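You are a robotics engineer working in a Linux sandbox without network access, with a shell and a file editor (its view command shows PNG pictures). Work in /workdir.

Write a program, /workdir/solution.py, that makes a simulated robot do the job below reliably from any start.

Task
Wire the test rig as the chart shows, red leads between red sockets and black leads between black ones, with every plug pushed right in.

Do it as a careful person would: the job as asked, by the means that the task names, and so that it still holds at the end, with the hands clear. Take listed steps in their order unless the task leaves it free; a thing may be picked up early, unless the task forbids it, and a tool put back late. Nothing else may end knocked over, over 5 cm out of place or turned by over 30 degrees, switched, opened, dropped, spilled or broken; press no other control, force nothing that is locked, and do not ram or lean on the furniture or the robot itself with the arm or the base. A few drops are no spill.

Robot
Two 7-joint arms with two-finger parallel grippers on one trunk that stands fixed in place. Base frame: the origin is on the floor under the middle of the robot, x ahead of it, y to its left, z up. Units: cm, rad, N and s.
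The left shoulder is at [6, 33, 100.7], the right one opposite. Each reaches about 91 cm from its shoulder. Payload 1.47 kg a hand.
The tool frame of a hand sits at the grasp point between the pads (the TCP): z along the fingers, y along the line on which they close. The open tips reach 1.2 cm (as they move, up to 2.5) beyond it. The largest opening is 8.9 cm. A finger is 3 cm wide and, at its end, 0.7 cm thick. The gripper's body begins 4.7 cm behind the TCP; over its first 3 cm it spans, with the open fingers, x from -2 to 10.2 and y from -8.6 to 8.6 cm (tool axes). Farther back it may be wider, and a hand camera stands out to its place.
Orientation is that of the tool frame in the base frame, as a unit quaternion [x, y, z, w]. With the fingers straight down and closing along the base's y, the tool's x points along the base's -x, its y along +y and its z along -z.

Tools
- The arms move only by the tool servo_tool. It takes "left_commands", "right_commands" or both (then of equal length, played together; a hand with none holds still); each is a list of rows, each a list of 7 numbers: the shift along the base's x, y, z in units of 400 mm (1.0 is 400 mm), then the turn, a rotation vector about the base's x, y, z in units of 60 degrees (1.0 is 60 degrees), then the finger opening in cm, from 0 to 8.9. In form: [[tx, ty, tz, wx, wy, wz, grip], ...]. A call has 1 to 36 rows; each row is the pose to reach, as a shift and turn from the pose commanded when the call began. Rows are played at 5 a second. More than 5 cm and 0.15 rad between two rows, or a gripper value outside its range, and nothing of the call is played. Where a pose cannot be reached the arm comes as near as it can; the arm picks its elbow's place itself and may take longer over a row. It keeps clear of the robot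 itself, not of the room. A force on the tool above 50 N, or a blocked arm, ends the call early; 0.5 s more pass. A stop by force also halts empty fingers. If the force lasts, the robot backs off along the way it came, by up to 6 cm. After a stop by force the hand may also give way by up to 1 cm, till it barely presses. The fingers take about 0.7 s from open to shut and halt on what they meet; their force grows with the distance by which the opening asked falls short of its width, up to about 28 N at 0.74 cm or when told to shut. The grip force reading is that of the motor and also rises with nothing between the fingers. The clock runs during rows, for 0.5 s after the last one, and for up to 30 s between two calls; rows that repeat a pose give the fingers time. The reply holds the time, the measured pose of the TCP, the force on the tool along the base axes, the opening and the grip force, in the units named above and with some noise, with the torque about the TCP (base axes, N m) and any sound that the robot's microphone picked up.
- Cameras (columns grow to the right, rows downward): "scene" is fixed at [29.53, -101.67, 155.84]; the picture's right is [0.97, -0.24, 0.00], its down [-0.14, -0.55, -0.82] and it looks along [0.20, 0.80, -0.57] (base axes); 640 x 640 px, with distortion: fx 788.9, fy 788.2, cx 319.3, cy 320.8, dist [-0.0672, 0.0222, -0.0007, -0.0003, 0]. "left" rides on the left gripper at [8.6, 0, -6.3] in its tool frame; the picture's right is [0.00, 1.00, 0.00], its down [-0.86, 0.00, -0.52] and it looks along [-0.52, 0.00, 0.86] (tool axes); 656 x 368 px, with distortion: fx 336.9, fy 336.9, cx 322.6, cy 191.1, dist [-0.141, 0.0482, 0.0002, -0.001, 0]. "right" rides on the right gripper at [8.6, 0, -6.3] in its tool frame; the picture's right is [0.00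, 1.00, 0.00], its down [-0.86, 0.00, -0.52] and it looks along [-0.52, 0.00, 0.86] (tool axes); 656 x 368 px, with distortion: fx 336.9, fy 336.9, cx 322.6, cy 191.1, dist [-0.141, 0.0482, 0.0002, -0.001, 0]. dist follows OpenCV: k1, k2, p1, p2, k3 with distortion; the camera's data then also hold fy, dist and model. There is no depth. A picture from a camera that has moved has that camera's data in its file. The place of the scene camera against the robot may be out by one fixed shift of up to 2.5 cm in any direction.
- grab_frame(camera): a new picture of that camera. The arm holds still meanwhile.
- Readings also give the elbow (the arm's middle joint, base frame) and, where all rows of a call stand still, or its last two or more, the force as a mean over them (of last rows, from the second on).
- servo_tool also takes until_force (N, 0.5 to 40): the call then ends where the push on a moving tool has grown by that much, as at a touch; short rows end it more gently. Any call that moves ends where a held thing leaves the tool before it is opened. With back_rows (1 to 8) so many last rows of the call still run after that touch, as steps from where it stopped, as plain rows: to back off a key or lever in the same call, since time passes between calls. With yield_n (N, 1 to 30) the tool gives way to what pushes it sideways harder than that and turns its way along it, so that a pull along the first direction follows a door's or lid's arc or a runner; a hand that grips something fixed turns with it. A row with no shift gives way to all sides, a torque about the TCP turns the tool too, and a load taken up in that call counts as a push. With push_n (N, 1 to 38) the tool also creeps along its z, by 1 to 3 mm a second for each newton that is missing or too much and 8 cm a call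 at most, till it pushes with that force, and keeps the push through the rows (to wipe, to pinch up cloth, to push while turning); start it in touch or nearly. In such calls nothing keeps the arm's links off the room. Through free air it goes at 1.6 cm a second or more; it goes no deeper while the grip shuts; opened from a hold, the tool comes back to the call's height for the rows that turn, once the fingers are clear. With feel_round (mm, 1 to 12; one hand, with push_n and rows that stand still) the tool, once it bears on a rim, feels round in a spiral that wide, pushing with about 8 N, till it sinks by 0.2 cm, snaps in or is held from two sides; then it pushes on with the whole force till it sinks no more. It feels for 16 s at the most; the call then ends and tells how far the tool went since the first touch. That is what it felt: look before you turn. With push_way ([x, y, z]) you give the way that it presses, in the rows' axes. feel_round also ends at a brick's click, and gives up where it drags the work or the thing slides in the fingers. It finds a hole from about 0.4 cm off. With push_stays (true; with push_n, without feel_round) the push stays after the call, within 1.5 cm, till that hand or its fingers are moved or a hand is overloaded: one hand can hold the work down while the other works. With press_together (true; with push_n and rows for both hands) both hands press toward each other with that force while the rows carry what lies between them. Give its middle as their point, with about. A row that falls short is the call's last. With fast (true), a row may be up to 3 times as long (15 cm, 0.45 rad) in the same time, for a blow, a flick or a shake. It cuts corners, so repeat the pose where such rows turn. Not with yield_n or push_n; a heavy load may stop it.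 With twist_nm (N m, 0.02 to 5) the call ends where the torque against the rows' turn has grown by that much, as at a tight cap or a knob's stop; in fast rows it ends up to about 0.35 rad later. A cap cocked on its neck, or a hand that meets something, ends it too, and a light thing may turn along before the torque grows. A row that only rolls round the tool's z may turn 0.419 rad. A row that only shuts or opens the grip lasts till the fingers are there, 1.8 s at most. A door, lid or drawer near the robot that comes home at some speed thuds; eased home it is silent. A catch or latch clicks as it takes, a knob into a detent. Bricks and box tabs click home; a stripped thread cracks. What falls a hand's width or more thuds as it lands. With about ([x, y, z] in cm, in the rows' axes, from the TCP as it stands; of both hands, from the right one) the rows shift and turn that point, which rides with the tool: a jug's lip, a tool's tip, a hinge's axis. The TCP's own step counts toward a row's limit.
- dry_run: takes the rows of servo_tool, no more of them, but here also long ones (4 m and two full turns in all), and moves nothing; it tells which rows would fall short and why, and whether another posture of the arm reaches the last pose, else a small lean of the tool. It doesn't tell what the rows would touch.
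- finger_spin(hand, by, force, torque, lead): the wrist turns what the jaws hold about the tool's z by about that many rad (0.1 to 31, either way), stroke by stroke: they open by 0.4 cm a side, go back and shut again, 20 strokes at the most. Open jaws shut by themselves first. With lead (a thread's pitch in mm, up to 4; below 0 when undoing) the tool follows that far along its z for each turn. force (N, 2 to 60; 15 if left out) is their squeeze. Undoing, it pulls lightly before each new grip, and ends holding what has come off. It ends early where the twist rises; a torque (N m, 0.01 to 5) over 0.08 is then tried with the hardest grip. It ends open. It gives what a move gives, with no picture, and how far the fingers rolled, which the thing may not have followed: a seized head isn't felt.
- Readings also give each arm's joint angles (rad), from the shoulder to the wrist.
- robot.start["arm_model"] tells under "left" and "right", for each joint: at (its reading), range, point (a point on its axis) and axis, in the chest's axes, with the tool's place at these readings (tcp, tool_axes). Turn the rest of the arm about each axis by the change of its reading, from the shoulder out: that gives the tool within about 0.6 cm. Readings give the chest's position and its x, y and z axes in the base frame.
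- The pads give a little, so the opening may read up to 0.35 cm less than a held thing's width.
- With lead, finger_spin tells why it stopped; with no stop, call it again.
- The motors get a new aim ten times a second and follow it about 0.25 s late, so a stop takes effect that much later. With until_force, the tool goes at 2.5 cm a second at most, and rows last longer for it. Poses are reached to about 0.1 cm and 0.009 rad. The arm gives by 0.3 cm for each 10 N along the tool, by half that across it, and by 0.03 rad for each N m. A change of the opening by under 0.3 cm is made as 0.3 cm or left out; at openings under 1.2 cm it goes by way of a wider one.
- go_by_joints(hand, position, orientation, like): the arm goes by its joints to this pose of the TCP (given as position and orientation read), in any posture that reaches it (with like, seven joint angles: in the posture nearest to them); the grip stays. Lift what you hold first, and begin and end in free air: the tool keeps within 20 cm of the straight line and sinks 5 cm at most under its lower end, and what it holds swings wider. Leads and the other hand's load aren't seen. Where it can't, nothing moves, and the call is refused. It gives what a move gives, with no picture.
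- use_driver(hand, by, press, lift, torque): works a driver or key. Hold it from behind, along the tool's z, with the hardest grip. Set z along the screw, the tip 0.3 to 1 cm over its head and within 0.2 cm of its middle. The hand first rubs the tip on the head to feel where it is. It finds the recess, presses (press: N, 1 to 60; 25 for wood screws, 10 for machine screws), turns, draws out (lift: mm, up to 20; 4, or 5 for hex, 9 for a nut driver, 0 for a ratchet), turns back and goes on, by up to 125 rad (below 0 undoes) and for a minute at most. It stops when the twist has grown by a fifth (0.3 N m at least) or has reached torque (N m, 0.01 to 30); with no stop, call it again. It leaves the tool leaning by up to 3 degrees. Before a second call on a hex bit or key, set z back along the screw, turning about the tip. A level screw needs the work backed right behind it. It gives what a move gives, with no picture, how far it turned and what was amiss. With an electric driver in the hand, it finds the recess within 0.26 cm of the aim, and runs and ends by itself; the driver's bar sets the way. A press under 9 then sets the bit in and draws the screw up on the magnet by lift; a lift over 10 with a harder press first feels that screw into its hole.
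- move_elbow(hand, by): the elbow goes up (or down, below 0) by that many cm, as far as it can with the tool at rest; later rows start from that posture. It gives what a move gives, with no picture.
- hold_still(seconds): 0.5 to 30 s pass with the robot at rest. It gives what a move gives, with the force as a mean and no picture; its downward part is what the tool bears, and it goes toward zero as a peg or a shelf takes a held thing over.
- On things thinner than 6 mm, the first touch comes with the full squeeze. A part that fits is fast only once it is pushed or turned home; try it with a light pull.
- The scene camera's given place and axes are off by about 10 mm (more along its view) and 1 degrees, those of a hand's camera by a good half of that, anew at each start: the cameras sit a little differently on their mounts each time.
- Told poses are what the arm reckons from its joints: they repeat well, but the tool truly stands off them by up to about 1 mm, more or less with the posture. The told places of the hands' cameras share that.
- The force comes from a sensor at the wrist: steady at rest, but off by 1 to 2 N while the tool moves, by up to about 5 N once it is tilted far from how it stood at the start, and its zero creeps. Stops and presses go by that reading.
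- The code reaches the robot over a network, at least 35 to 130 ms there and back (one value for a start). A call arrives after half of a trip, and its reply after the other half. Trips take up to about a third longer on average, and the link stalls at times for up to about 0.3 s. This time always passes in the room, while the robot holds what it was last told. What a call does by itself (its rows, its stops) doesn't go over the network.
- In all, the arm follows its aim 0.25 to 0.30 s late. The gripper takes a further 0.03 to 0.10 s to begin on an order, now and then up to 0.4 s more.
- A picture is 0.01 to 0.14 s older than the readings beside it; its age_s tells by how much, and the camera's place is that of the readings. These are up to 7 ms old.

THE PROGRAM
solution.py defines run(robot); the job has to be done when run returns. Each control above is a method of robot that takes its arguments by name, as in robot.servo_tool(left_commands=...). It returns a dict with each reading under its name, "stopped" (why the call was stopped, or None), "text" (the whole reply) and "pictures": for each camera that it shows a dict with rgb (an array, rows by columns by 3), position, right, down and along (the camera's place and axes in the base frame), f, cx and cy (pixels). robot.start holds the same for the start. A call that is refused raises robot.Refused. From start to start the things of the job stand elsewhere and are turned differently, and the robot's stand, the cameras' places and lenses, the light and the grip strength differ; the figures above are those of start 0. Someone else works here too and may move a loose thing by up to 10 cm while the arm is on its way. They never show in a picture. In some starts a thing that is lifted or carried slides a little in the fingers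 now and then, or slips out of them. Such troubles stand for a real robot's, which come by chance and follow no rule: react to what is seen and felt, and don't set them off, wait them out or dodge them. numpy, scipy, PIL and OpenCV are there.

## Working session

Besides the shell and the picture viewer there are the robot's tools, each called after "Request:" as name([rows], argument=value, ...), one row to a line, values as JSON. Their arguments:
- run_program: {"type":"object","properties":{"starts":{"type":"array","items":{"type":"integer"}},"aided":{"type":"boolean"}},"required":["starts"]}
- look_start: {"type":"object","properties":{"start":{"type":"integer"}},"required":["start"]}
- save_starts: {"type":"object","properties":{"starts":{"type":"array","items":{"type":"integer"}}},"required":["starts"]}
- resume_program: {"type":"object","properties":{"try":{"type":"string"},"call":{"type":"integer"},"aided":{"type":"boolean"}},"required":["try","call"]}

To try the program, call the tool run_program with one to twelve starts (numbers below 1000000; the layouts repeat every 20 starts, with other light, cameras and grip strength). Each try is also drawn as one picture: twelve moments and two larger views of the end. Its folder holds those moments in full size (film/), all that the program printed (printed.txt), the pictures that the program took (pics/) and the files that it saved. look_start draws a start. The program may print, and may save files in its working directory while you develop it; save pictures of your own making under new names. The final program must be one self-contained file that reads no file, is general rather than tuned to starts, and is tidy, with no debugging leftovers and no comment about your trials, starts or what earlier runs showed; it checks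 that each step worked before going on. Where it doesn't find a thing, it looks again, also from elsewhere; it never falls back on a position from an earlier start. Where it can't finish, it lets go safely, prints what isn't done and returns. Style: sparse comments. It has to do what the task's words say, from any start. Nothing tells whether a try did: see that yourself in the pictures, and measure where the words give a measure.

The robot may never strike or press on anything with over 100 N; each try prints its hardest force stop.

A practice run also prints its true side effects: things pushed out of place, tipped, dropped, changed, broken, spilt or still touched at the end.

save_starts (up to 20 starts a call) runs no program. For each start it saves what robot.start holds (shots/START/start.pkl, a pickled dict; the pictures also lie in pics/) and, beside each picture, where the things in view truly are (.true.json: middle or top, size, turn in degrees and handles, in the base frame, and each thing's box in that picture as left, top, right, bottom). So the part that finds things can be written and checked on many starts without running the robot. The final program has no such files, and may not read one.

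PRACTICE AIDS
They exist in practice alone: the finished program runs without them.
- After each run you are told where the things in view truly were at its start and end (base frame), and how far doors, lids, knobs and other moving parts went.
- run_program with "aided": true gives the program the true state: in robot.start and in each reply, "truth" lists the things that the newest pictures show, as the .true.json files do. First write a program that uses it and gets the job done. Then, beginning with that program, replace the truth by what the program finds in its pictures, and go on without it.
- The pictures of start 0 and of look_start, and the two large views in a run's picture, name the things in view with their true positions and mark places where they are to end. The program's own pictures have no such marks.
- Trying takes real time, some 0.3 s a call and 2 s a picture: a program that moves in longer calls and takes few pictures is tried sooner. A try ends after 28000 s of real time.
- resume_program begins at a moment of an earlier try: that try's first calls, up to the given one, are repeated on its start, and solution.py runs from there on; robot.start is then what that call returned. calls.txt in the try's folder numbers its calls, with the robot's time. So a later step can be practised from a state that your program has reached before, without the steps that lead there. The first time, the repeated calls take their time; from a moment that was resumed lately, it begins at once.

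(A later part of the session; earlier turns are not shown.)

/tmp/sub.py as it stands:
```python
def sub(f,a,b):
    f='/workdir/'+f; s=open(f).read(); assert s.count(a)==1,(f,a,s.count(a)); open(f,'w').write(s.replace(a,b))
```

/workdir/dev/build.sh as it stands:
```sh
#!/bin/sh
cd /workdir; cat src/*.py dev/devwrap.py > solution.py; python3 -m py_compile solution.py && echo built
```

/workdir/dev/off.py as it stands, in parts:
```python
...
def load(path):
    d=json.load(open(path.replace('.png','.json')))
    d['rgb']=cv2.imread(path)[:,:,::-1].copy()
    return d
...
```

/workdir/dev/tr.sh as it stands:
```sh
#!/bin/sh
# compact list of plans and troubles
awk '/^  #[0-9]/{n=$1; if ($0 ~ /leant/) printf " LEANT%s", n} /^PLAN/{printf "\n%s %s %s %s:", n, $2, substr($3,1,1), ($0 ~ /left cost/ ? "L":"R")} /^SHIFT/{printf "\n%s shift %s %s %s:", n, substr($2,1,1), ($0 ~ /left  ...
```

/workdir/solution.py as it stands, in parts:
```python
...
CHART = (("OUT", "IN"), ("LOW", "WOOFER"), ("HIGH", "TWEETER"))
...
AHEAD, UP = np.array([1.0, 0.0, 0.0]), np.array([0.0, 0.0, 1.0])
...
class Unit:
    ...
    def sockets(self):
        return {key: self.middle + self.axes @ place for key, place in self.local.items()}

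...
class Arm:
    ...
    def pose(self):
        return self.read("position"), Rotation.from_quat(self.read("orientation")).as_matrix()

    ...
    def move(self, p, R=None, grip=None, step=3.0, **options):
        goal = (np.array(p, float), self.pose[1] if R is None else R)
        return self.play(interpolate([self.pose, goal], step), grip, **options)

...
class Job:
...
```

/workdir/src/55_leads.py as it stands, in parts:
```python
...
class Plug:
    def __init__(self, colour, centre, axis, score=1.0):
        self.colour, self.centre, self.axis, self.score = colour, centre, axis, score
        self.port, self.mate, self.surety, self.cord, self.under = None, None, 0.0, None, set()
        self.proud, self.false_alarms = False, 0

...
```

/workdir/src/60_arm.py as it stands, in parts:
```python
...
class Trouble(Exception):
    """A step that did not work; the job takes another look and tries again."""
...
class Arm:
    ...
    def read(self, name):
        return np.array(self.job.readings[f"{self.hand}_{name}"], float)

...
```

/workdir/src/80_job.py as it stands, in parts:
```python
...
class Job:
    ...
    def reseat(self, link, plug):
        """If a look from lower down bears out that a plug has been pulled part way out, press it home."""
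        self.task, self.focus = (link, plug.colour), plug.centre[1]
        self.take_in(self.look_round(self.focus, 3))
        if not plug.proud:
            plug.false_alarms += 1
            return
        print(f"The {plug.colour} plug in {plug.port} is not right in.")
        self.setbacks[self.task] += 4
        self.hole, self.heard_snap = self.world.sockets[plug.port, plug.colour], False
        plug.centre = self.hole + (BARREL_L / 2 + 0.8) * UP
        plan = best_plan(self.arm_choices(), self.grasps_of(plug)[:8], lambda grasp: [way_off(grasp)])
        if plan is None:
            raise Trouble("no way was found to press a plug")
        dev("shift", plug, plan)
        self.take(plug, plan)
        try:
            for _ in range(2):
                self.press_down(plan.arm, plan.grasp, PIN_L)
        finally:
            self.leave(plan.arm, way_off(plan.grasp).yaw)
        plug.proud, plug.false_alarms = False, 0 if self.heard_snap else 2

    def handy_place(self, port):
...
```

```bash
cd /workdir; sed -n 1,125p src/57_pairing.py; sed -n '/^def way_off/,/^def [a-z]/p;/^def way_out/,/^def [a-z]/p' src/70_plan.py; sed -n 276,286p src/80_job.py
```

```text
def support(views, world, colour, path):
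    """The share of a cord's path that the views bear out, of what they can see of it."""
    seen = np.array([visibility(view, world, colour, path) for view in views])
    value = np.array([view.sample(view.cord_map[colour], path) for view in views])
    clear = seen.sum(0) > 1.5
    return float(np.mean((seen * value).sum(0)[clear] / seen.sum(0)[clear] > 0.3)) if clear.sum() > 3 else 1.0


def best_pairs(ends, weights):
    """The pairing of some of the ends with the greatest total weight."""
    if len(ends) < 2:
        return 0.0, []
    first, rest = ends[0], ends[1:]
    best = best_pairs(rest, weights)
    for other in rest:
        weight = weights.get(frozenset((first, other)), 0)
        if weight > 0:
            total, pairs = best_pairs([end for end in rest if end is not other], weights)
            if total + weight > best[0]:
                best = (total + weight, pairs + [(first, other)])
    return best


def lies_over(views, world, red, black):
    """Where two cords cross on the bench: above 0 if the red one is on top, below 0 if the black one is."""
    fine = [np.array([np.interp(np.arange(0, len(cord) - 1, 0.125), np.arange(len(cord)), column)
                      for column in cord.T]).T for cord in (red, black)]
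    gaps = cKDTree(fine[1][:, :2]).query(fine[0][:, :2])[0]
    votes = 0
    for i in np.flatnonzero((gaps < 0.15) & (gaps == ndimage.minimum_filter1d(gaps, 25))):
        piece = fine[0][max(i - 14, 0):i + 15]
        side = unit(np.cross(piece[-1] - piece[0], UP))
        band = piece[:, None] + np.linspace(-0.35, 0.35, 7)[:, None] * side
        dips = []
        for view in views:
            if visibility(view, world, "red", piece).min() > 0.9:
                rgb = view.sample(view.rgb, band).astype(float)
                glow = (rgb[..., 0] - rgb[..., 1]).max(1)
                dips.append(glow.min() / max(np.percentile(glow, 70), 1))
        if dips:
            dev("crossing", piece[len(piece) // 2], np.array(dips))
            votes += 1 if np.median(dips) > 0.6 else -1
    return votes


def outline(view, place, heights, across):
    """Points over a place, by height and by distance across the line of sight."""
    side = unit(np.cross(place - view.p, UP))
    return place + np.multiply.outer(heights, UP)[:, None] + np.multiply.outer(across, side)


class Leads:
    """What is known of the plugs of one colour, and of which two share a cord."""

    def __init__(self, colour, world):
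        self.colour, self.world = colour, world
        self.loose, self.seated = [], {}

    def open_ends(self):
        return [plug for port, plug in self.seated.items() if PARTNER[port] not in self.seated]

    def free_leads(self):
        """The plugs of each lead that has no end in a socket."""
        groups = []
        for plug in self.loose:
            if plug.mate is None:
                groups.append([plug])
            elif plug.mate.port is None and [plug.mate, plug] not in groups:
                groups.append([plug, plug.mate])
        return groups

    def forget(self, plug):
        self.loose = [other for other in self.loose if other is not plug]

    def seat(self, plug, port):
        self.forget(plug)
        plug.port, plug.cord, self.seated[port] = port, None, plug
        self.world.filled.add((port, self.colour))

    def unseat(self, plug):
        self.world.filled.remove((plug.port, self.colour))
        del self.seated[plug.port]

    def in_sight(self, views, point):
        return sum(visibility(view, self.world, self.colour, point[None])[0] for view in views) > 1.5

    def is_empty(self, views, socket):
        """Whether the views show the bare top where a plug in this socket would be."""
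        covered = [view.sample(view.any_map, outline(view, socket, (1.5, 1.9, 2.3, 2.7), (-0.4, 0, 0.4))).mean()
                   for view in views]
        return max(covered) < 0.4

    def stands_proud(self, views, socket):
        """Whether none of the views shows a bare spot just over the barrel of a plug that is right in."""
        covered, shifts = [], np.linspace(-0.25, 0.25, 11)
        for view in views:
            fits = [view.sample(view.plug_map[self.colour], outline(view, socket, np.linspace(0.8, 2.4, 5), across))
                    .sum(0) @ [-1, 1, 1, -1] for across in shifts[:, None] + [-0.85, -0.45, 0.45, 0.85]]
            far_rim = socket + 0.47 * unit((socket - view.p) * [1, 1, 0])
            spots = outline(view, far_rim, [BARREL_L + 0.4], shifts[np.argmax(fits)] + np.array([-0.45, 0.45]))
            covered.append(view.sample(view.any_map, spots).min())
        dev("proud", self.colour, socket, covered)
        return min(covered) > 0.33

    def check_seated(self, views):
        for port, plug in list(self.seated.items()):
            socket = self.world.sockets[port, self.colour]
            plug.centre, plug.axis = socket + BARREL_L / 2 * UP, -UP
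            slanting = [view for view in views if unit(view.p - socket)[2] < 0.9 and norm(view.p - socket) < 48
                        and view.sample(view.free, outline(view, socket, (1, 2, 3.4), (-0.5, 0.5))).min() > 0.99]
            if len(slanting) < 2:
                continue
            if self.is_empty(slanting, socket):
                print(f"The {self.colour} plug is no longer in {port}.")
                self.unseat(plug)
            plug.proud = port in self.seated and plug.false_alarms < 2 and self.stands_proud(slanting, socket)

    def update(self, views):
        self.check_seated(views)
        most = len(PORTS) + 3 - len(self.seated)
        fresh = [plug for plug in find_plugs(views, self.world, self.colour) if plug.score > 0.55][:most]
        kept = []
        for old in self.loose:
            same = [new for new in fresh if norm(new.centre - old.centre) < 1.2 and new.axis @ old.axis > 0.85]
            sight = sum(visibility(view, self.world, self.colour, np.array([old.tail, old.tip])).min() > 0.9
def way_out(pose, yaw):
    """Waypoints off a seated plug: back, then fingers down so that no cord stays on them, then up."""
    p, R = pose
    back = p - 2.6 * heading(yaw) + 0.3 * UP
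    dipped = turn(0.7 * np.cross(UP, heading(yaw))) @ R
    drawn = back + FINGER_TIP * (R - dipped)[:, 2] - 3.5 * heading(yaw) + 1.5 * UP
    return [(back, R), (drawn, dipped), (drawn - 3 * heading(yaw) + 12 * UP, dipped)]


def strokes(world, grasp, key, yaw, angle):
def way_off(grasp):
    yaw = np.arctan2(grasp.R[1, 2], grasp.R[0, 2])
    return Way(0, yaw, [], way_out((grasp.p - 0.5 * UP, grasp.R), yaw))


def way_to_front(world, grasp, y):
        arm.set_grip(RELEASE)
        p, R = arm.pose
        self.hole = np.r_[(p + R @ grasp.tip)[:2], self.hole[2]]
        centre = self.hole + (REACH - min(depth, PIN_L - 0.3)) * UP
        arm.move(p + max(0.2, self.hole[2] + 1.0 - lowest_finger(arm.pose)) * UP)
        arm.set_grip(0)
        p, R = arm.pose
        grasp.centre, grasp.axis = (centre - p) @ R * [1, 0, 1], unit(-UP @ R * [1, 0, 1])
        if not grasp.holds(arm.width):
            raise Trouble("the fingers missed a plug that stands in its socket")
```

```bash
cd /workdir; export OMP_NUM_THREADS=1 OPENBLAS_NUM_THREADS=1
python - <<'E'
exec(open('/tmp/sub.py').read())
sub('src/80_job.py','''        if not plug.proud:
            plug.false_alarms += 1
            return
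        print(f"The {plug.colour} plug in {plug.port} is not right in.")
        self.setbacks[self.task] += 4
''','''        plug.rechecks += 1
        if not plug.proud:
            return
        print(f"The {plug.colour} plug in {plug.port} does not seem to be right in.")
        self.setbacks[self.task] += 2
''')
sub('src/80_job.py','''        plug.proud, plug.false_alarms = False, 0 if self.heard_snap else 2
''','''        plug.proud, plug.rechecks = False, 0 if self.heard_snap else 2
''')
sub('src/80_job.py','''raise Trouble("no way was found to press a plug")''','''raise Trouble(f"no way was found to press the plug in {plug.port} once more")''')
sub('src/55_leads.py','self.proud, self.false_alarms = False, 0','self.proud, self.rechecks = False, 0')
sub('src/57_pairing.py','plug.false_alarms < 2','plug.rechecks < 2')
import pickle
for s in (233,225,222):
    st=pickle.load(open(f'runs/041_start{s}/state.pkl','rb')); print(s,st['sockets']['OUT','red'],st['wall'])
E
sed -n 385,415p src/80_job.py
```

```text
233 [43.74072975 31.05820208 80.2875898 ] 48.55820207544465
225 [50.52019077 34.80435958 80.33934839] 53.55435957733533
222 [67.77772923 30.71821511 80.38181463] 48.468215113452544
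        self.leads[plug.colour].seat(plug, port)
        self.leave(arm, way.yaw)
        self.failed, self.searches, self.shifts, self.blocked = [], 0, 0, None
        for arm in self.arms.values():
            arm.mishaps, arm.bad_postures = 0, []

    def reseat(self, link, plug):
        """If a look from lower down bears out that a plug has been pulled part way out, press it home."""
        self.task, self.focus = (link, plug.colour), plug.centre[1]
        self.take_in(self.look_round(self.focus, 3))
        plug.rechecks += 1
        if not plug.proud:
            return
        print(f"The {plug.colour} plug in {plug.port} does not seem to be right in.")
        self.setbacks[self.task] += 2
        self.hole, self.heard_snap = self.world.sockets[plug.port, plug.colour], False
        plug.centre = self.hole + (BARREL_L / 2 + 0.8) * UP
        plan = best_plan(self.arm_choices(), self.grasps_of(plug)[:8], lambda grasp: [way_off(grasp)])
        if plan is None:
            raise Trouble(f"no way was found to press the plug in {plug.port} once more")
        dev("shift", plug, plan)
        self.take(plug, plan)
        try:
            for _ in range(2):
                self.press_down(plan.arm, plan.grasp, PIN_L)
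        finally:
            self.leave(plan.arm, way_off(plan.grasp).yaw)
        plug.proud, plug.rechecks = False, 0 if self.heard_snap else 2

    def handy_place(self, port):
        """Where along the bench a plug for this port is best laid; near the shoulders, only the middle is handy."""
```

```bash
cd /workdir; cat > dev/probe_reseat.py <<'E'
_survey = Job.survey
_link = [None]
def _sv(self):
    _survey(self)
    o = self.world.sockets['OUT', 'red']
    _link[0] = CHART[0] if o[0] < 45 else CHART[2] if o[0] < 53 else CHART[1] if o[0] < 62 else CHART[0]
    for task in self.setbacks:
        if task[0] != _link[0]: self.setbacks[task] = 99
    self.task = (_link[0], 'red')
Job.survey = _sv
_beg = Job.beginnings
def _begin(self, leads):
    for c in _beg(self, leads):
        if c[1] == _link[0]: yield c
Job.beginnings = _begin
_press = Job.press_down
_count = [0]
def _pd(self, arm, grasp, depth):
    _press(self, arm, grasp, depth)
    _count[0] += 1
    if _count[0] == 2:
        z = arm.pose[0][2]
        arm.move(arm.pose[0] + 1.3 * UP, step=0.2)
        print('RAISED', arm.pose[0][2] - z)
Job.press_down = _pd
_v = _verdict
_verdict = lambda robot: _v(robot)[-70:] + ' | '.join(l.strip()[:60] for l in open('log.txt') if l.startswith(('GUARD', 'RAISED', 'OUT-', 'LOW-', 'HIGH-', 'The ', 'SHIFT')))
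E
sh dev/build.sh; cat dev/probe_reseat.py >> solution.py; python -m py_compile solution.py; python - <<'E'
import pickle,glob
for r in sorted(glob.glob('/workdir/runs/041_*')):
    st=pickle.load(open(r+'/state.pkl','rb')); print(r[-3:],st['sockets']['OUT','red'].round(0),end='; ')
E
```

```text
built
220 [69. 31. 80.]; 222 [68. 31. 80.]; 223 [63. 36. 81.]; 225 [51. 35. 80.]; 226 [64. 30. 80.]; 227 [48. 30. 80.]; 228 [54. 41. 80.]; 229 [48. 31. 80.]; 232 [53. 30. 80.]; 233 [44. 31. 80.]; 236 [60. 37. 81.]; 239 [49. 30. 80.]; 
```

Request:
run_program(starts=[253,245,242,248], aided=true)

```text
start 253: the program ran to its end; ended at 1091 s after 518 calls; force stops 1, the hardest at 50 N; side effects: none; picture: runs/043_start253/film.png
truly, at the start (base frame, cm): red test lead middle [23.9, 27.3, 74.3]; red banana plug middle [24.8, 39.9, 74.6], turned 130.0 degrees; red banana plug middle [28.8, 38.9, 74.6], turned 165.0 degrees; black test lead middle [31.1, 18.0, 74.3]; black banana plug middle [31.4, 30.7, 74.6], turned 167.0 degrees; black banana plug middle [35.5, 29.9, 74.6], turned 168.0 degrees; red test lead middle [39.1, -0.7, 74.3]; red banana plug middle [33.6, 10.7, 74.6], turned 158.0 degrees; red banana plug middle [37.6, 11.9, 74.6], turned -165.0 degrees; black test lead middle [23.0, -12.6, 74.3]; black banana plug middle [23.8, 0.0, 74.6], turned -10.0 degrees; black banana plug middle [27.9, -0.9, 74.6], turned 166.0 degrees; red test lead middle [25.1, -35.4, 74.4]; red banana plug middle [23.9, -22.8, 74.6], turned -5.0 degrees; red banana plug middle [27.8, -23.3, 74.6], turned -2.0 degrees; black test lead middle [30.9, -31.6, 74.4]
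truly, at the end (base frame, cm): red test lead middle [42.7, 24.8, 81.1]; red banana plug middle [43.7, 31.1, 81.3], turned -81.0 degrees; red banana plug middle [47.9, 18.5, 80.8], turned -19.0 degrees; black test lead middle [45.1, 20.0, 81.7]; black banana plug middle [47.8, 15.1, 80.8], turned 9.0 degrees; black banana plug middle [43.6, 27.7, 81.3], turned -80.0 degrees; red test lead middle [39.5, -0.8, 74.3]; red banana plug middle [36.8, 10.7, 74.6], turned 1.0 degrees; red banana plug middle [38.0, 11.9, 74.6], turned -167.0 degrees; black test lead middle [23.0, -12.6, 74.3]; black banana plug middle [23.8, 0.0, 74.6], turned -10.0 degrees; black banana plug middle [27.9, -0.9, 74.6], turned 166.0 degrees; red test lead middle [25.1, -35.4, 74.4]; red banana plug middle [23.9, -22.8, 74.6], turned -5.0 degrees; red banana plug middle [27.8, -23.3, 74.6], turned -2.0 degrees; black test lead middle [30.9, -31.6, 74.4]
ct ['BAD None None', 'BAD None None', 'BAD None None'] heights known 4SHIFT r[28.72 38.56 74.66][ 0.23  0.97 -0.02]0.89 left cost  | SHIFT r[26.64 38.49 74.59][-0.73  0.69 -0.  ]0.87 left cost  | OUT-IN, red: the arm found no way to a plug | GUARD [0.63 0.63 0.61 0.58 0.54 0.49 0.45 0.41 0.37 0.32 0.2 | GUARD [1.42 1.28 1.14 0.89 0.66 0.61 0.56 0.51 0.47 0.43 0.3 | GUARD [0.42 0.39 0.36 0.34 0.31 0.29 0.26 0.24 0.22 0.19 0.4 | GUARD [0.44 0.39 0.36 0.33 0.3  0.28 0.25 0.22 0.2  0.17 0.4 | GUARD [ 1.09  0.82  0.58  0.31  0.07  0.01 -0.04 -0.09 -0.14 | GUARD [0.55 0.12 0.43 0.44] | GUARD [0.57 0.34 0.19 0.44 0.46 0.49] | GUARD [0.57 0.34 0.19 0.44 0.46 0.49] | GUARD [0.57 0.14 0.44 0.46] | GUARD [0.57 0.14 0.44 0.46] | GUARD [0.54 0.13 0.47 0.48] | GUARD [ 0.5   0.48  0.48  0.21 -0.02 -0.08 -0.13 -0.18 -0.23 | OUT-IN, red: a plug did not go home |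 SHIFT r[31.49 12.73 74.71][0.81 0.59 0.02]0.70 right cost 2. | RAISED 0.030000000000001137 | SHIFT b[35.39 29.52 74.6 ][0.14 0.99 0.03]0.90 left cost 1.4 | OUT-IN, black: the arm found no way to a plug | SHIFT b[37.1  29.29 74.57][-0.41  0.91  0.  ]0.90 left cost  pushes 9 shifts 5 strokes 12 leant 0 troubles 3 guards 12 drawn 0 the red lead from LOW to WOOFER. the black lead from LOW to WOOFER.

start 245: the program ran to its end; ended at 539 s after 252 calls; force stops 0; side effects: none; picture: runs/043_start245/film.png
truly, at the start (base frame, cm): red test lead middle [38.9, 21.0, 74.3]; red banana plug middle [31.4, 31.2, 74.6], turned 170.0 degrees; red banana plug middle [35.2, 33.1, 74.6], turned -154.0 degrees; black test lead middle [42.2, 35.0, 74.3]; black banana plug middle [37.2, 46.6, 74.6], turned -168.0 degrees; black banana plug middle [41.3, 47.6, 74.6], turned -167.0 degrees; red test lead middle [32.7, -4.8, 74.3]; red banana plug middle [37.9, 6.7, 74.6], turned 109.0 degrees; red banana plug middle [41.4, 4.4, 74.6], turned 145.0 degrees; black test lead middle [27.7, 5.9, 74.3]; black banana plug middle [28.2, 18.5, 74.6], turned -11.0 degrees; black banana plug middle [32.3, 17.7, 74.6], turned 167.0 degrees; red test lead middle [33.5, -31.0, 74.3]; red banana plug middle [28.9, -19.1, 74.6], turned 14.0 degrees; red banana plug middle [32.2, -18.7, 74.6], turned 12.0 degrees; black test lead middle [37.8, -28.9, 74.4]
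truly, at the end (base frame, cm): red test lead middle [38.9, 21.0, 74.3]; red banana plug middle [31.4, 31.2, 74.6], turned 170.0 degrees; red banana plug middle [35.2, 33.1, 74.6], turned -154.0 degrees; black test lead middle [42.2, 35.0, 74.3]; black banana plug middle [37.2, 46.6, 74.6], turned -168.0 degrees; black banana plug middle [41.3, 47.6, 74.6], turned -167.0 degrees; red test lead middle [32.7, -4.8, 74.3]; red banana plug middle [37.9, 6.7, 74.6], turned 109.0 degrees; red banana plug middle [41.4, 4.4, 74.6], turned 145.0 degrees; black test lead middle [27.7, 5.9, 74.3]; black banana plug middle [28.2, 18.5, 74.6], turned -11.0 degrees; black banana plug middle [32.3, 17.7, 74.6], turned 167.0 degrees; red test lead middle [51.1, -10.4, 85.3]; red banana plug middle [50.4, 4.3, 80.8], turned 52.0 degrees; red banana plug middle [49.6, -23.5, 82.8], turned 5.0 degrees; black test lead middle [49.5, -14.2, 85.8]
e', 'BAD None None', 'BAD None None', 'BAD None None'] heights known 2RAISED 0.04999999999999716 | SHIFT b[ 42.77 -11.44  74.75][-0.12  0.99  0.01]0.87 right c pushes 4 shifts 1 strokes 0 leant 0 troubles 0 guards 0 drawn 0 the red lead from OUT to IN. the black lead from OUT to IN.

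start 242: the program ran to its end; ended at 657 s after 337 calls; force stops 0; side effects: none; picture: runs/043_start242/film.png
truly, at the start (base frame, cm): red test lead middle [44.7, 21.1, 74.3]; red banana plug middle [44.9, 33.7, 74.6], turned 133.0 degrees; red banana plug middle [49.0, 33.0, 74.6], turned 168.0 degrees; black test lead middle [53.4, 24.4, 74.3]; black banana plug middle [54.0, 37.0, 74.6], turned 166.0 degrees; black banana plug middle [58.1, 36.1, 74.6], turned 167.0 degrees; red test lead middle [57.2, 0.3, 74.3]; red banana plug middle [54.4, 12.7, 74.6], turned 145.0 degrees; red banana plug middle [58.6, 12.9, 74.6], turned -178.0 degrees; black test lead middle [47.5, -8.9, 74.3]; black banana plug middle [45.3, 3.6, 74.6], turned 35.0 degrees; black banana plug middle [49.5, 3.5, 74.6], turned -179.0 degrees; red test lead middle [42.2, -31.3, 74.3]; red banana plug middle [43.3, -18.4, 74.6], turned -14.0 degrees; red banana plug middle [47.9, -20.3, 74.6], turned -16.0 degrees; black test lead middle [57.6, -29.0, 74.3]
truly, at the end (base frame, cm): red test lead middle [65.1, 21.8, 81.7]; red banana plug middle [67.7, 30.7, 81.3], turned 148.0 degrees; red banana plug middle [66.3, 17.3, 80.8], turned 26.0 degrees; black test lead middle [65.7, 17.3, 83.0]; black banana plug middle [67.7, 27.4, 81.3], turned 95.0 degrees; black banana plug middle [66.1, 13.9, 80.8], turned 26.0 degrees; red test lead middle [57.4, 0.3, 74.3]; red banana plug middle [54.4, 12.7, 74.7], turned 4.0 degrees; red banana plug middle [59.2, 12.8, 74.7], turned -178.0 degrees; black test lead middle [47.5, -8.9, 74.3]; black banana plug middle [45.3, 3.6, 74.6], turned 35.0 degrees; black banana plug middle [49.5, 3.5, 74.6], turned -179.0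 degrees; red test lead middle [42.2, -31.3, 74.3]; red banana plug middle [43.3, -18.4, 74.6], turned -14.0 degrees; red banana plug middle [47.9, -20.3, 74.6], turned -16.0 degrees; black test lead middle [57.6, -29.0, 74.3]
ct ['BAD None None', 'BAD None None', 'BAD None None'] heights known 4SHIFT r[48.71 23.88 74.85][-0.7   0.71 -0.01]0.97 left cost  | GUARD [4.69 4.22 3.75 3.15 2.54 2.39 2.24 2.09 1.94 1.77 1.5 | GUARD [4.61 4.18 3.73 3.12 2.52 2.37 2.22 2.07 1.91 1.74 1.5 | GUARD [4.62 4.14 3.72 3.11 2.51 2.36 2.21 2.05 1.9  1.73 1.5 | GUARD [4.55 4.13 3.71 3.1  2.5  2.35 2.19 2.04 1.89 1.72 1.5 | OUT-IN, red: a plug did not go home | RAISED 0.04000000000000625 pushes 8 shifts 1 strokes 0 leant 0 troubles 1 guards 4 drawn 0 the red lead from LOW to WOOFER. the black lead from LOW to WOOFER.

start 248: the program ran to its end; ended at 431 s after 212 calls; force stops 0; side effects: none; picture: runs/043_start248/film.png
truly, at the start (base frame, cm): red test lead middle [31.9, 39.7, 74.4]; red banana plug middle [28.0, 51.6, 74.6], turned -177.0 degrees; red banana plug middle [32.1, 52.5, 74.6], turned -170.0 degrees; black test lead middle [33.8, 34.3, 74.3]; black banana plug middle [37.5, 46.4, 74.7], turned -124.0 degrees; black banana plug middle [41.2, 44.6, 74.6], turned 154.0 degrees; red test lead middle [43.3, -4.8, 74.3]; red banana plug middle [38.8, 7.0, 74.6], turned 13.0 degrees; red banana plug middle [42.9, 7.8, 74.6], turned -170.0 degrees; black test lead middle [30.3, 2.1, 74.3]; black banana plug middle [29.8, 14.8, 74.6], turned 171.0 degrees; black banana plug middle [34.0, 14.3, 74.6], turned 172.0 degrees; red test lead middle [32.9, -28.4, 74.3]; red banana plug middle [31.4, -15.8, 74.6], turned 140.0 degrees; red banana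 plug middle [35.6, -16.1, 74.6], turned 176.0 degrees; black test lead middle [41.7, -20.1, 74.3]
truly, at the end (base frame, cm): red test lead middle [31.9, 39.7, 74.4]; red banana plug middle [28.0, 51.6, 74.6], turned -177.0 degrees; red banana plug middle [32.1, 52.5, 74.6], turned -170.0 degrees; black test lead middle [33.8, 34.3, 74.3]; black banana plug middle [37.5, 46.4, 74.7], turned -124.0 degrees; black banana plug middle [41.2, 44.6, 74.6], turned 154.0 degrees; red test lead middle [49.2, 4.8, 82.0]; red banana plug middle [50.9, 18.9, 80.8], turned 124.0 degrees; red banana plug middle [53.0, -5.2, 82.8], turned -51.0 degrees; black test lead middle [51.0, 0.6, 83.3]; black banana plug middle [50.9, 15.5, 80.8], turned 30.0 degrees; black banana plug middle [52.3, -8.5, 82.8], turned 9.0 degrees; red test lead middle [32.9, -28.4, 74.3]; red banana plug middle [31.4, -15.8, 74.6], turned 140.0 degrees; red banana plug middle [35.6, -16.1, 74.7], turned 175.0 degrees; black test lead middle [43.5, -3.8, 77.1]
ct ['BAD None None', 'BAD None None', 'BAD None None'] heights known 4RAISED 0.060000000000002274 pushes 4 shifts 0 strokes 0 leant 0 troubles 0 guards 0 drawn 0 the red lead from OUT to IN. the black lead from OUT to IN.
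```

```bash
cd /workdir; sh dev/tr.sh 043_start253; grep -n "50 N\|force on\|above\|blocked" runs/043_start253/log.txt | cut -c1-330 | head; grep -n -B3 -A2 RAISED runs/043_start248/log.txt | cut -c1-260
```

```text
 s1
#26 shift r L barrel: s2
#64 IN r R: 1.54! s3
#112 shift r L barrel: [#113 the arm found no way to a plug] s4
#122 OUT r L: 1.66~~~~ -2.97~~~~ -2.96 -2.95 [#230 a plug did not go home] s5
#243 shift r R cord: s6
#281 OUT r R: 1.01~~~~ 1.60! s7
#361 shift b L ends: [#362 the arm found no way to a plug] s8
#371 IN b R: 1.66! s9
#414 shift b L ends: s10
#451 OUT b R: 1.51! s11 s12 s13 [Not done: the red lead from HIGH to TWEETER.] [Not done: the black lead from HIGH to TWEETER.] [Not done: the red lead from LOW to WOOFER.] [Not done: the black lead from LOW to WOOFER.]
60:  #38 servo left n8 {'until_force': 3} t81.2 real155 p[28.43, 37.94, 76.71] F[0.4, 0.2, 0.3] w2.95 q[-1.83 -0.56  1.51  2.74 -2.24 -0.52  0.22]  stopped in row 8 (left hand): the force on the tool changed by as much as was asked; the commanded pose now li 
119:  #74 servo right n8 {'until_force': 3} t161.5 real272 p[36.24, 18.55, 76.74] F[1.1, -0.2, 0.3] w2.95 q[ 0.46  0.76  0.72  1.82 -1.05  0.76 -1.66]  stopped in row 8 (right hand): the force on the tool changed by as much as was asked; the commanded pose now l 
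138:  #90 servo right n19 {'until_force': 4} t189.0 real327 p[45.65, 18.45, 83.63] F[0.5, 0.9, -2.3] w1.24 q[ 1.15  0.74  0.09  1.75 -1.69  1.2   2.46]  stopped in row 13 (right hand): the force on the tool changed by as much as was asked; the commanded pose now  
149:  #97 servo right n2 {'until_force': 4} t199.3 real342 p[44.73, 18.59, 81.81] F[-0.2, 1.1, -2.9] w1.93 q[ 1.17  0.79  0.09  1.74 -1.7   1.24  2.51]  stopped in row 2 (right hand): the force on the tool changed by as much as was asked; the commanded pose now l 
152:  #100 servo right n7 {'until_force': 5.0} t203.6 real347 p[45.89, 18.61, 85.57] F[-0.1, 1.2, -3.3] w1.93 q[ 1.16  0.73  0.08  1.74 -1.68  1.24  2.45]  stopped in row 3 (right hand): the force on the tool changed by as much as was asked; the commanded pose now l 
213:  #130 servo left n7 {'until_force': 3} t263.0 real427 p[27.38, 37.65, 76.89] F[0.1, 0.9, 0.7] w2.95 q[-0.12 -0.16  0.12  2.88 -0.38  0.75 -0.44]  stopped in row 7 (left hand): the force on the tool changed by as much as was asked; the commanded pose now li 
230:  #144 servo left n19 {'until_force': 4} t288.4 real485 p[42.34, 28.94, 84.32] F[0.8, 0.1, 0.4] w1.21 q[-0.99 -0.91  1.76  2.69 -0.51  0.57  2.21]  stopped in row 12 (left hand): the force on the tool changed by as much as was asked; the commanded pose now l 
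243:  #154 servo left n9 {'until_force': 2.5} t305.9 real520 p[41.62, 29.12, 84.78] F[0.6, -0.2, -0.3] w1.21 q[-0.95 -0.92  1.75  2.71 -0.48  0.59  2.19]  stopped in row 8 (left hand): the force on the tool changed by as much as was asked; the commanded pose now li 
250:  #160 servo left n8 {'until_force': 2.5} t316.1 real540 p[43.18, 29.04, 84.79] F[0.6, 0.1, -0.5] w1.21 q[-1.01 -0.93  1.76  2.67 -0.49  0.58  2.18]  stopped in row 7 (left hand): the force on the tool changed by as much as was asked; the commanded pose now li 
257:  #166 servo left n9 {'until_force': 2.5} t327.5 real555 p[42.47, 29.87, 84.81] F[0.7, 0.0, -0.7] w1.21 q[-0.98 -0.92  1.73  2.71 -0.51  0.55  2.19]  stopped in row 7 (left hand): the force on the tool changed by as much as was asked; the commanded pose now li 
150-  #99 servo right n6 {'push_n': 20} t201.8 real347 p[48.68, 15.09, 82.71] F[-6.9, -8.5, 19.9] w1.25 q[ 0.57  0.79  0.58  2.02 -2.36  1.42  2.58]   
151-PRESSED [48.68 15.09 82.71] [-6.9 -8.5 19.9] 1.25
152-  #100 servo right n7  t203.8 real350 p[48.76, 15.04, 82.77] F[1.3, -0.4, 2.0] w1.25 q[ 0.56  0.78  0.59  2.03 -2.36  1.4   2.57]   
153:RAISED 0.060000000000002274
154-  #101 servo right n1  t204.9 real352 p[48.67, 15.01, 82.67] F[0.3, 0.5, -0.3] w1.91 q[ 0.56  0.78  0.59  2.03 -2.36  1.39  2.57]   
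155-  #102 servo right n2 {'until_force': 4} t206.6 real354 p[46.09, 14.47, 83.05] F[0.2, 0.4, -0.4] w1.91 q[ 0.57  0.74  0.61  2.1  -2.32  1.43  2.59]   
```

```bash
cd /workdir; cat src/60_arm.py
```

```text
# ---------------------------------------------------------------- moving

class Trouble(Exception):
    """A step that did not work; the job takes another look and tries again."""


class Missing(Trouble):
    """Something was not found; the next look is taken from elsewhere."""


class Arm:
    def __init__(self, job, hand):
        self.job, self.hand, self.world = job, hand, job.world
        start = job.robot.start
        self.kin = Kinematics(start["arm_model"][hand], np.array(start["chest position"], float))
        self.mount = np.zeros(6)
        self.grip = float(np.clip(self.read("gripper_width"), 0, WIDE))
        self.other, self.parked, self.mishaps, self.bad_postures = None, self.q, 0, []
        self.force_at_grasp = self.force_at_stop = np.zeros(3)

    def read(self, name):
        return np.array(self.job.readings[f"{self.hand}_{name}"], float)

    @property
    def q(self):
        return self.read("joint angles")

    @property
    def pose(self):
        return self.read("position"), Rotation.from_quat(self.read("orientation")).as_matrix()

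    @property
    def force(self):
        return self.read("contact_force")

    @property
    def width(self):
        return float(self.read("gripper_width"))

    def look(self):
        picture = self.job.call("grab_frame", camera=self.hand)["pictures"][self.hand]
        return View(picture, self.mount, self.hand, self.width)

    def clearance(self, Q, planning=False):
        """For each posture, the room left round the links, round the hand, and to standing cords.

        In planning, the other arm is taken to be parked and the fingers to be nearly shut.
        """
        balls = self.kin.balls(Q.reshape(-1, 7), RELEASE if planning else self.grip)
        over_bench = self.world.bench_distance(balls) + np.where(np.arange(len(BALL_RADII)) < LINKS, -1.5, 0.4)
        room = np.min([self.world.upright_distance(balls), self.world.rig_distance(balls), over_bench], 0)
        for arm, girth in ((self, 6.5), (self.other, 12.5 if self.hand == "right" else 7.5)):
            post = segment_distance(balls[:, 8:], arm.kin.shoulder - 30 * UP, arm.kin.shoulder + 3 * UP)
            room[:, 8:] = np.minimum(room[:, 8:], post - girth)
        theirs = cKDTree(self.other.kin.balls(self.other.parked if planning else self.other.q, WIDE)[0, :LINKS + 5])
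        room = np.minimum(room, theirs.query(balls, distance_upper_bound=30)[0] - 7.5) - BALL_RADII
        bulky = slice(9, LINKS + len(BODY_BALLS) + 4)
        cords = self.world.cord_distance(balls[:, bulky]) - BALL_RADII[bulky]
        return [part.min(1).reshape(Q.shape[:-1]) for part in (room[:, :LINKS], room[:, LINKS:], cords)]

    def beside_wall(self):
        return self.kin.shoulder[1] > self.world.wall - 35

    def comfort(self, Q):
        """A cost that grows near joint limits and obstacles."""
        return 6 * np.maximum(0.55 - self.kin.margin(Q), 0) + 0.35 * np.maximum(5 - self.clearance(Q)[0], 0)

    def postures(self, p, R, planning=False):
        """Clear postures that reach the pose."""
        Q, ok = self.kin.solve(np.r_[self.q[None], self.kin.seeds(p)], p, R)
        for bad in self.bad_postures:
            ok &= np.abs(Q - bad).max(1) > 0.4
        Q = Q[ok & (self.kin.margin(Q) > 0.15)]
        if not len(Q):
            return Q
        links, hand, _ = self.clearance(Q, planning)
        elbow = self.kin.forward(Q)[2][:, 3]
        Q = Q[(links > 1.2) & (hand > 0.3) & (elbow[:, 2] > self.kin.shoulder[2] + 3)]
        return Q[[i for i in range(len(Q)) if not (np.abs(Q[:i] - Q[i]).max(1) < 0.25).any()]]

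    def rows(self, poses):
        p0, R0 = self.pose
        rows, last = [], np.zeros(3)
        for p, R in poses:
            w = turn_between(R0, R)
            last = min((w, w - 2 * np.pi * unit(w)), key=lambda option: norm(option - last))
            rows.append([*map(float, np.r_[(p - p0) / 40, last / (np.pi / 3)]), self.grip])
        return {f"{self.hand}_commands": rows}

    def can_follow(self, waypoints):
        """Ask the controller whether it would reach all of a path."""
        for size in np.arange(1, 6, 0.5):
            poses = interpolate([self.pose] + waypoints, 5 * size, 0.2 * size)
            if len(poses) <= 36:
                break
        try:
            return "fall short" not in self.job.robot.dry_run(**self.rows(poses))["text"]
        except self.job.robot.Refused:
            return True

    def foresee(self, poses):
        """The postures from the present one on that a tool path leads through, and whether it can be followed."""
        path, ok = self.kin.follow(self.q[None], [p for p, _ in poses], [R for _, R in poses])
        return np.r_[self.q[None], path[:, 0]], ok[0]

    def play(self, poses, grip=None, **options):
        """Go through the poses; the reason is returned if the move was stopped."""
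        if grip is not None:
            self.grip = float(grip)
        for first in range(0, len(poses), 36):
            some = poses[first:first + 36]
            path = self.foresee(some)[0]
            links, margin = self.clearance(path)[0], self.kin.margin(path)
            # To keep a joint off its limit, the controller swings the elbow out without warning.
            swings = self.beside_wall() and margin.min() < min(0.08, margin[0] - 0.05)
            if swings or links.min() < min(0.2, links[0] - 0.1):
                dev("guard", np.r_[links, margin])
                return "there is no room for the arm"
            try:
                reply = self.job.call("servo_tool", **self.rows(some), **options)
            except self.job.robot.Refused as refusal:
                return str(refusal)
            if reply["stopped"]:
                return reply["stopped"]
            if norm(some[-1][0] - self.pose[0]) > 1.5:
                return "the arm fell short"
        return None

    def move(self, p, R=None, grip=None, step=3.0, **options):
        goal = (np.array(p, float), self.pose[1] if R is None else R)
        return self.play(interpolate([self.pose, goal], step), grip, **options)

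    def feel_through(self, waypoints, force=5.0):
        """Go through waypoints; at a touch, stop and ease back. Legs are short, since tilt shifts the force's zero."""
        for p, R in interpolate([self.pose] + list(waypoints), 40.0, 0.7):
            before = self.pose
            stopped = self.move(p, R, step=1.5, until_force=force)
            if stopped:
                self.force_at_stop = self.force
                self.play(interpolate([self.pose, before], 0.5, 0.04)[:4], until_force=force)
                return stopped
        return None

    def get_clear(self):
        """Raise the hand from among the plugs and cords, trying other ways out where it meets something."""
        for attempt in range(8):
            p, R = self.pose
            rise = self.world.bench + 17 - self.kin.balls(self.q, self.grip)[0, LINKS:, 2].min()
            if rise < 1.5:
                return
            asides = [0 * UP, -3 * R[:, 2], -4 * AHEAD, 3 * R[:, 1], -3 * R[:, 1], -8 * AHEAD, 2 * R[:, 2]]
            routes = [[(p + aside, R), (p + aside + rise * UP, turn(roll * R[:, 2]) @ R)]
                      for roll in (0, 0.6, -0.6, 1.1, -1.1) for aside in asides]
            safe = (route for route in routes if self.end_of(interpolate([self.pose] + route)) is not None)
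            safe = list(itertools.islice(safe, attempt + 1)) or routes
            self.feel_through(safe[attempt % len(safe)])

    def set_grip(self, grip):
        if grip != self.grip:
            self.play([self.pose], grip)

    def end_of(self, poses, hand_room=0.3):
        """The posture in which the tool path would end; None if it can't be followed safely."""
        path, ok = self.foresee(poses)
        links, hand, cords = self.clearance(path)
        margin = self.kin.margin(path)
        if (ok and margin.min() > min(0.12, margin[0] - 0.02) and links.min() > min(1.0, links[0] - 0.2)
                and hand.min() > min(hand_room, hand[0] - 0.2) and cords.min() > min(0.5, cords[[0, -1]].min() - 1)):
            return path[-1]
        return None

    def joint_route(self, goal):
        """Joint waypoints to a posture that keep the hand well over the bench; None if none is found."""
        def rooms(Q):
            height = self.kin.balls(Q, self.grip)[:, LINKS:, 2] - self.world.bench
            return np.array([part.min() for part in self.clearance(Q)] + [height.min()])

        def clear(a, b):
            return (rooms(np.linspace(a, b, int(np.abs(b - a).max() / 0.08) + 2)) > need).all()

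        ends = np.array([self.q, goal])
        need = np.minimum([1.5, 3.0, 1.5, 20.0], rooms(ends) - [0.3, 0.3, 0.5, 1.0])
        if clear(*ends):
            return ends
        random = np.random.default_rng(0)
        for spread in np.linspace(0.1, 0.8, 250):
            via = np.clip(ends.mean(0) + spread * random.normal(size=7), self.kin.low + 0.3, self.kin.high - 0.3)
            if (rooms(via[None]) > need).all() and clear(ends[0], via) and clear(via, ends[1]):
                return np.array([ends[0], via, ends[1]])
        return None

    def hop(self, q):
        p, R = (x[0] for x in self.kin.forward(q)[:2])
        try:
            return not self.job.call("go_by_joints", hand=self.hand, position=p.tolist(), like=q.tolist(),
                                     orientation=Rotation.from_matrix(R).as_quat().tolist())["stopped"]
        except self.job.robot.Refused:
            return False

    def take_posture(self, goal):
        """Go to a posture in short hops, and plan anew where the controller takes another one on the way."""
        for _ in range(3):
            route = self.joint_route(goal)
            if route is None:
                break
            # The controller is likelier to keep to the posture asked for in a short hop.
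            hops, longest = [], np.array([0.55, 0.45, 0.55, 0.45, 0.9, 0.7, 1.8]) * (0.6 if self.beside_wall() else 1)
            for a, b in zip(route[:-1], route[1:]):
                count = int(np.max(np.abs(b - a) / longest)) + 1
                hops += list(np.linspace(a, b, count + 1)[1:])
            for q in hops:
                before = self.q
                if not self.hop(q) or np.abs(self.q - q)[:4].max() > 0.7:
                    self.hop(before)
                    return False
                if q is hops[-1]:
                    return True
                if np.abs(self.q - q).max() > 0.3:
                    break
        return False

    def go(self, poses):
        """Bring the empty hand to the handiest of some poses in free air; False if it reaches none."""
        lines = []
        for rank, (p, R) in enumerate(poses):
            angle = norm(turn_between(self.pose[1], R))
            if angle < 2.0:
                line = interpolate([self.pose, (p, R)], 4.0, 0.13)
                end = self.end_of(line, 2.5)
                if end is not None:
                    lines.append((self.comfort(end[None])[0] + 0.4 * angle + 0.12 * rank, line))
        lines.sort(key=lambda option: option[0])
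        if lines and lines[0][0] < 1.8:
            return self.play(lines[0][1]) is None
        found = [(rank, q) for rank, (p, R) in enumerate(poses) for q in self.postures(p, R)]
        if found:
            ranks, Q = map(np.array, zip(*found))
            cost = (self.comfort(Q) + 0.4 * norm(Q - self.q) + 0.12 * ranks
                    + 0.5 * np.abs(Q[:, 4]) + 0.3 * np.abs(Q[:, 2]))
            start = self.q
            if any(self.take_posture(q) for q in Q[np.argsort(cost)[:3]]):
                return True
            if np.abs(self.q - start).max() > 0.02:
                return False
        return bool(lines) and self.play(lines[0][1]) is None

    def look_from(self, eye, target, yaws=(0, 0.4, -0.4, 0.8, -0.8, 1.3, -1.3)):
        """A picture of `target` from `eye`, its top toward one of the yaws; None if out of reach."""
        eye = np.array(eye, float)
        along = unit(np.asarray(target, float) - eye)
        rotations = [frame(along, np.cross(along, heading(yaw))) @ CAMERA_AXES.T for yaw in yaws]
        return self.look() if self.go([(eye - R @ CAMERA_PLACE, R) for R in rotations]) else None

    def park(self):
        """Hold the hand high over the shoulder, out of the other arm's way."""
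        p = self.kin.shoulder + [38, -1 if self.hand == "left" else -8, 36]
        forward = unit([1, 0, -0.6])
        poses = [(p, turn(roll * forward) @ frame(forward, UP)) for roll in (0, 0.8, -0.8)]
        if norm(self.pose[0] - p) > 2 and self.go(poses):
            self.parked = self.q
```

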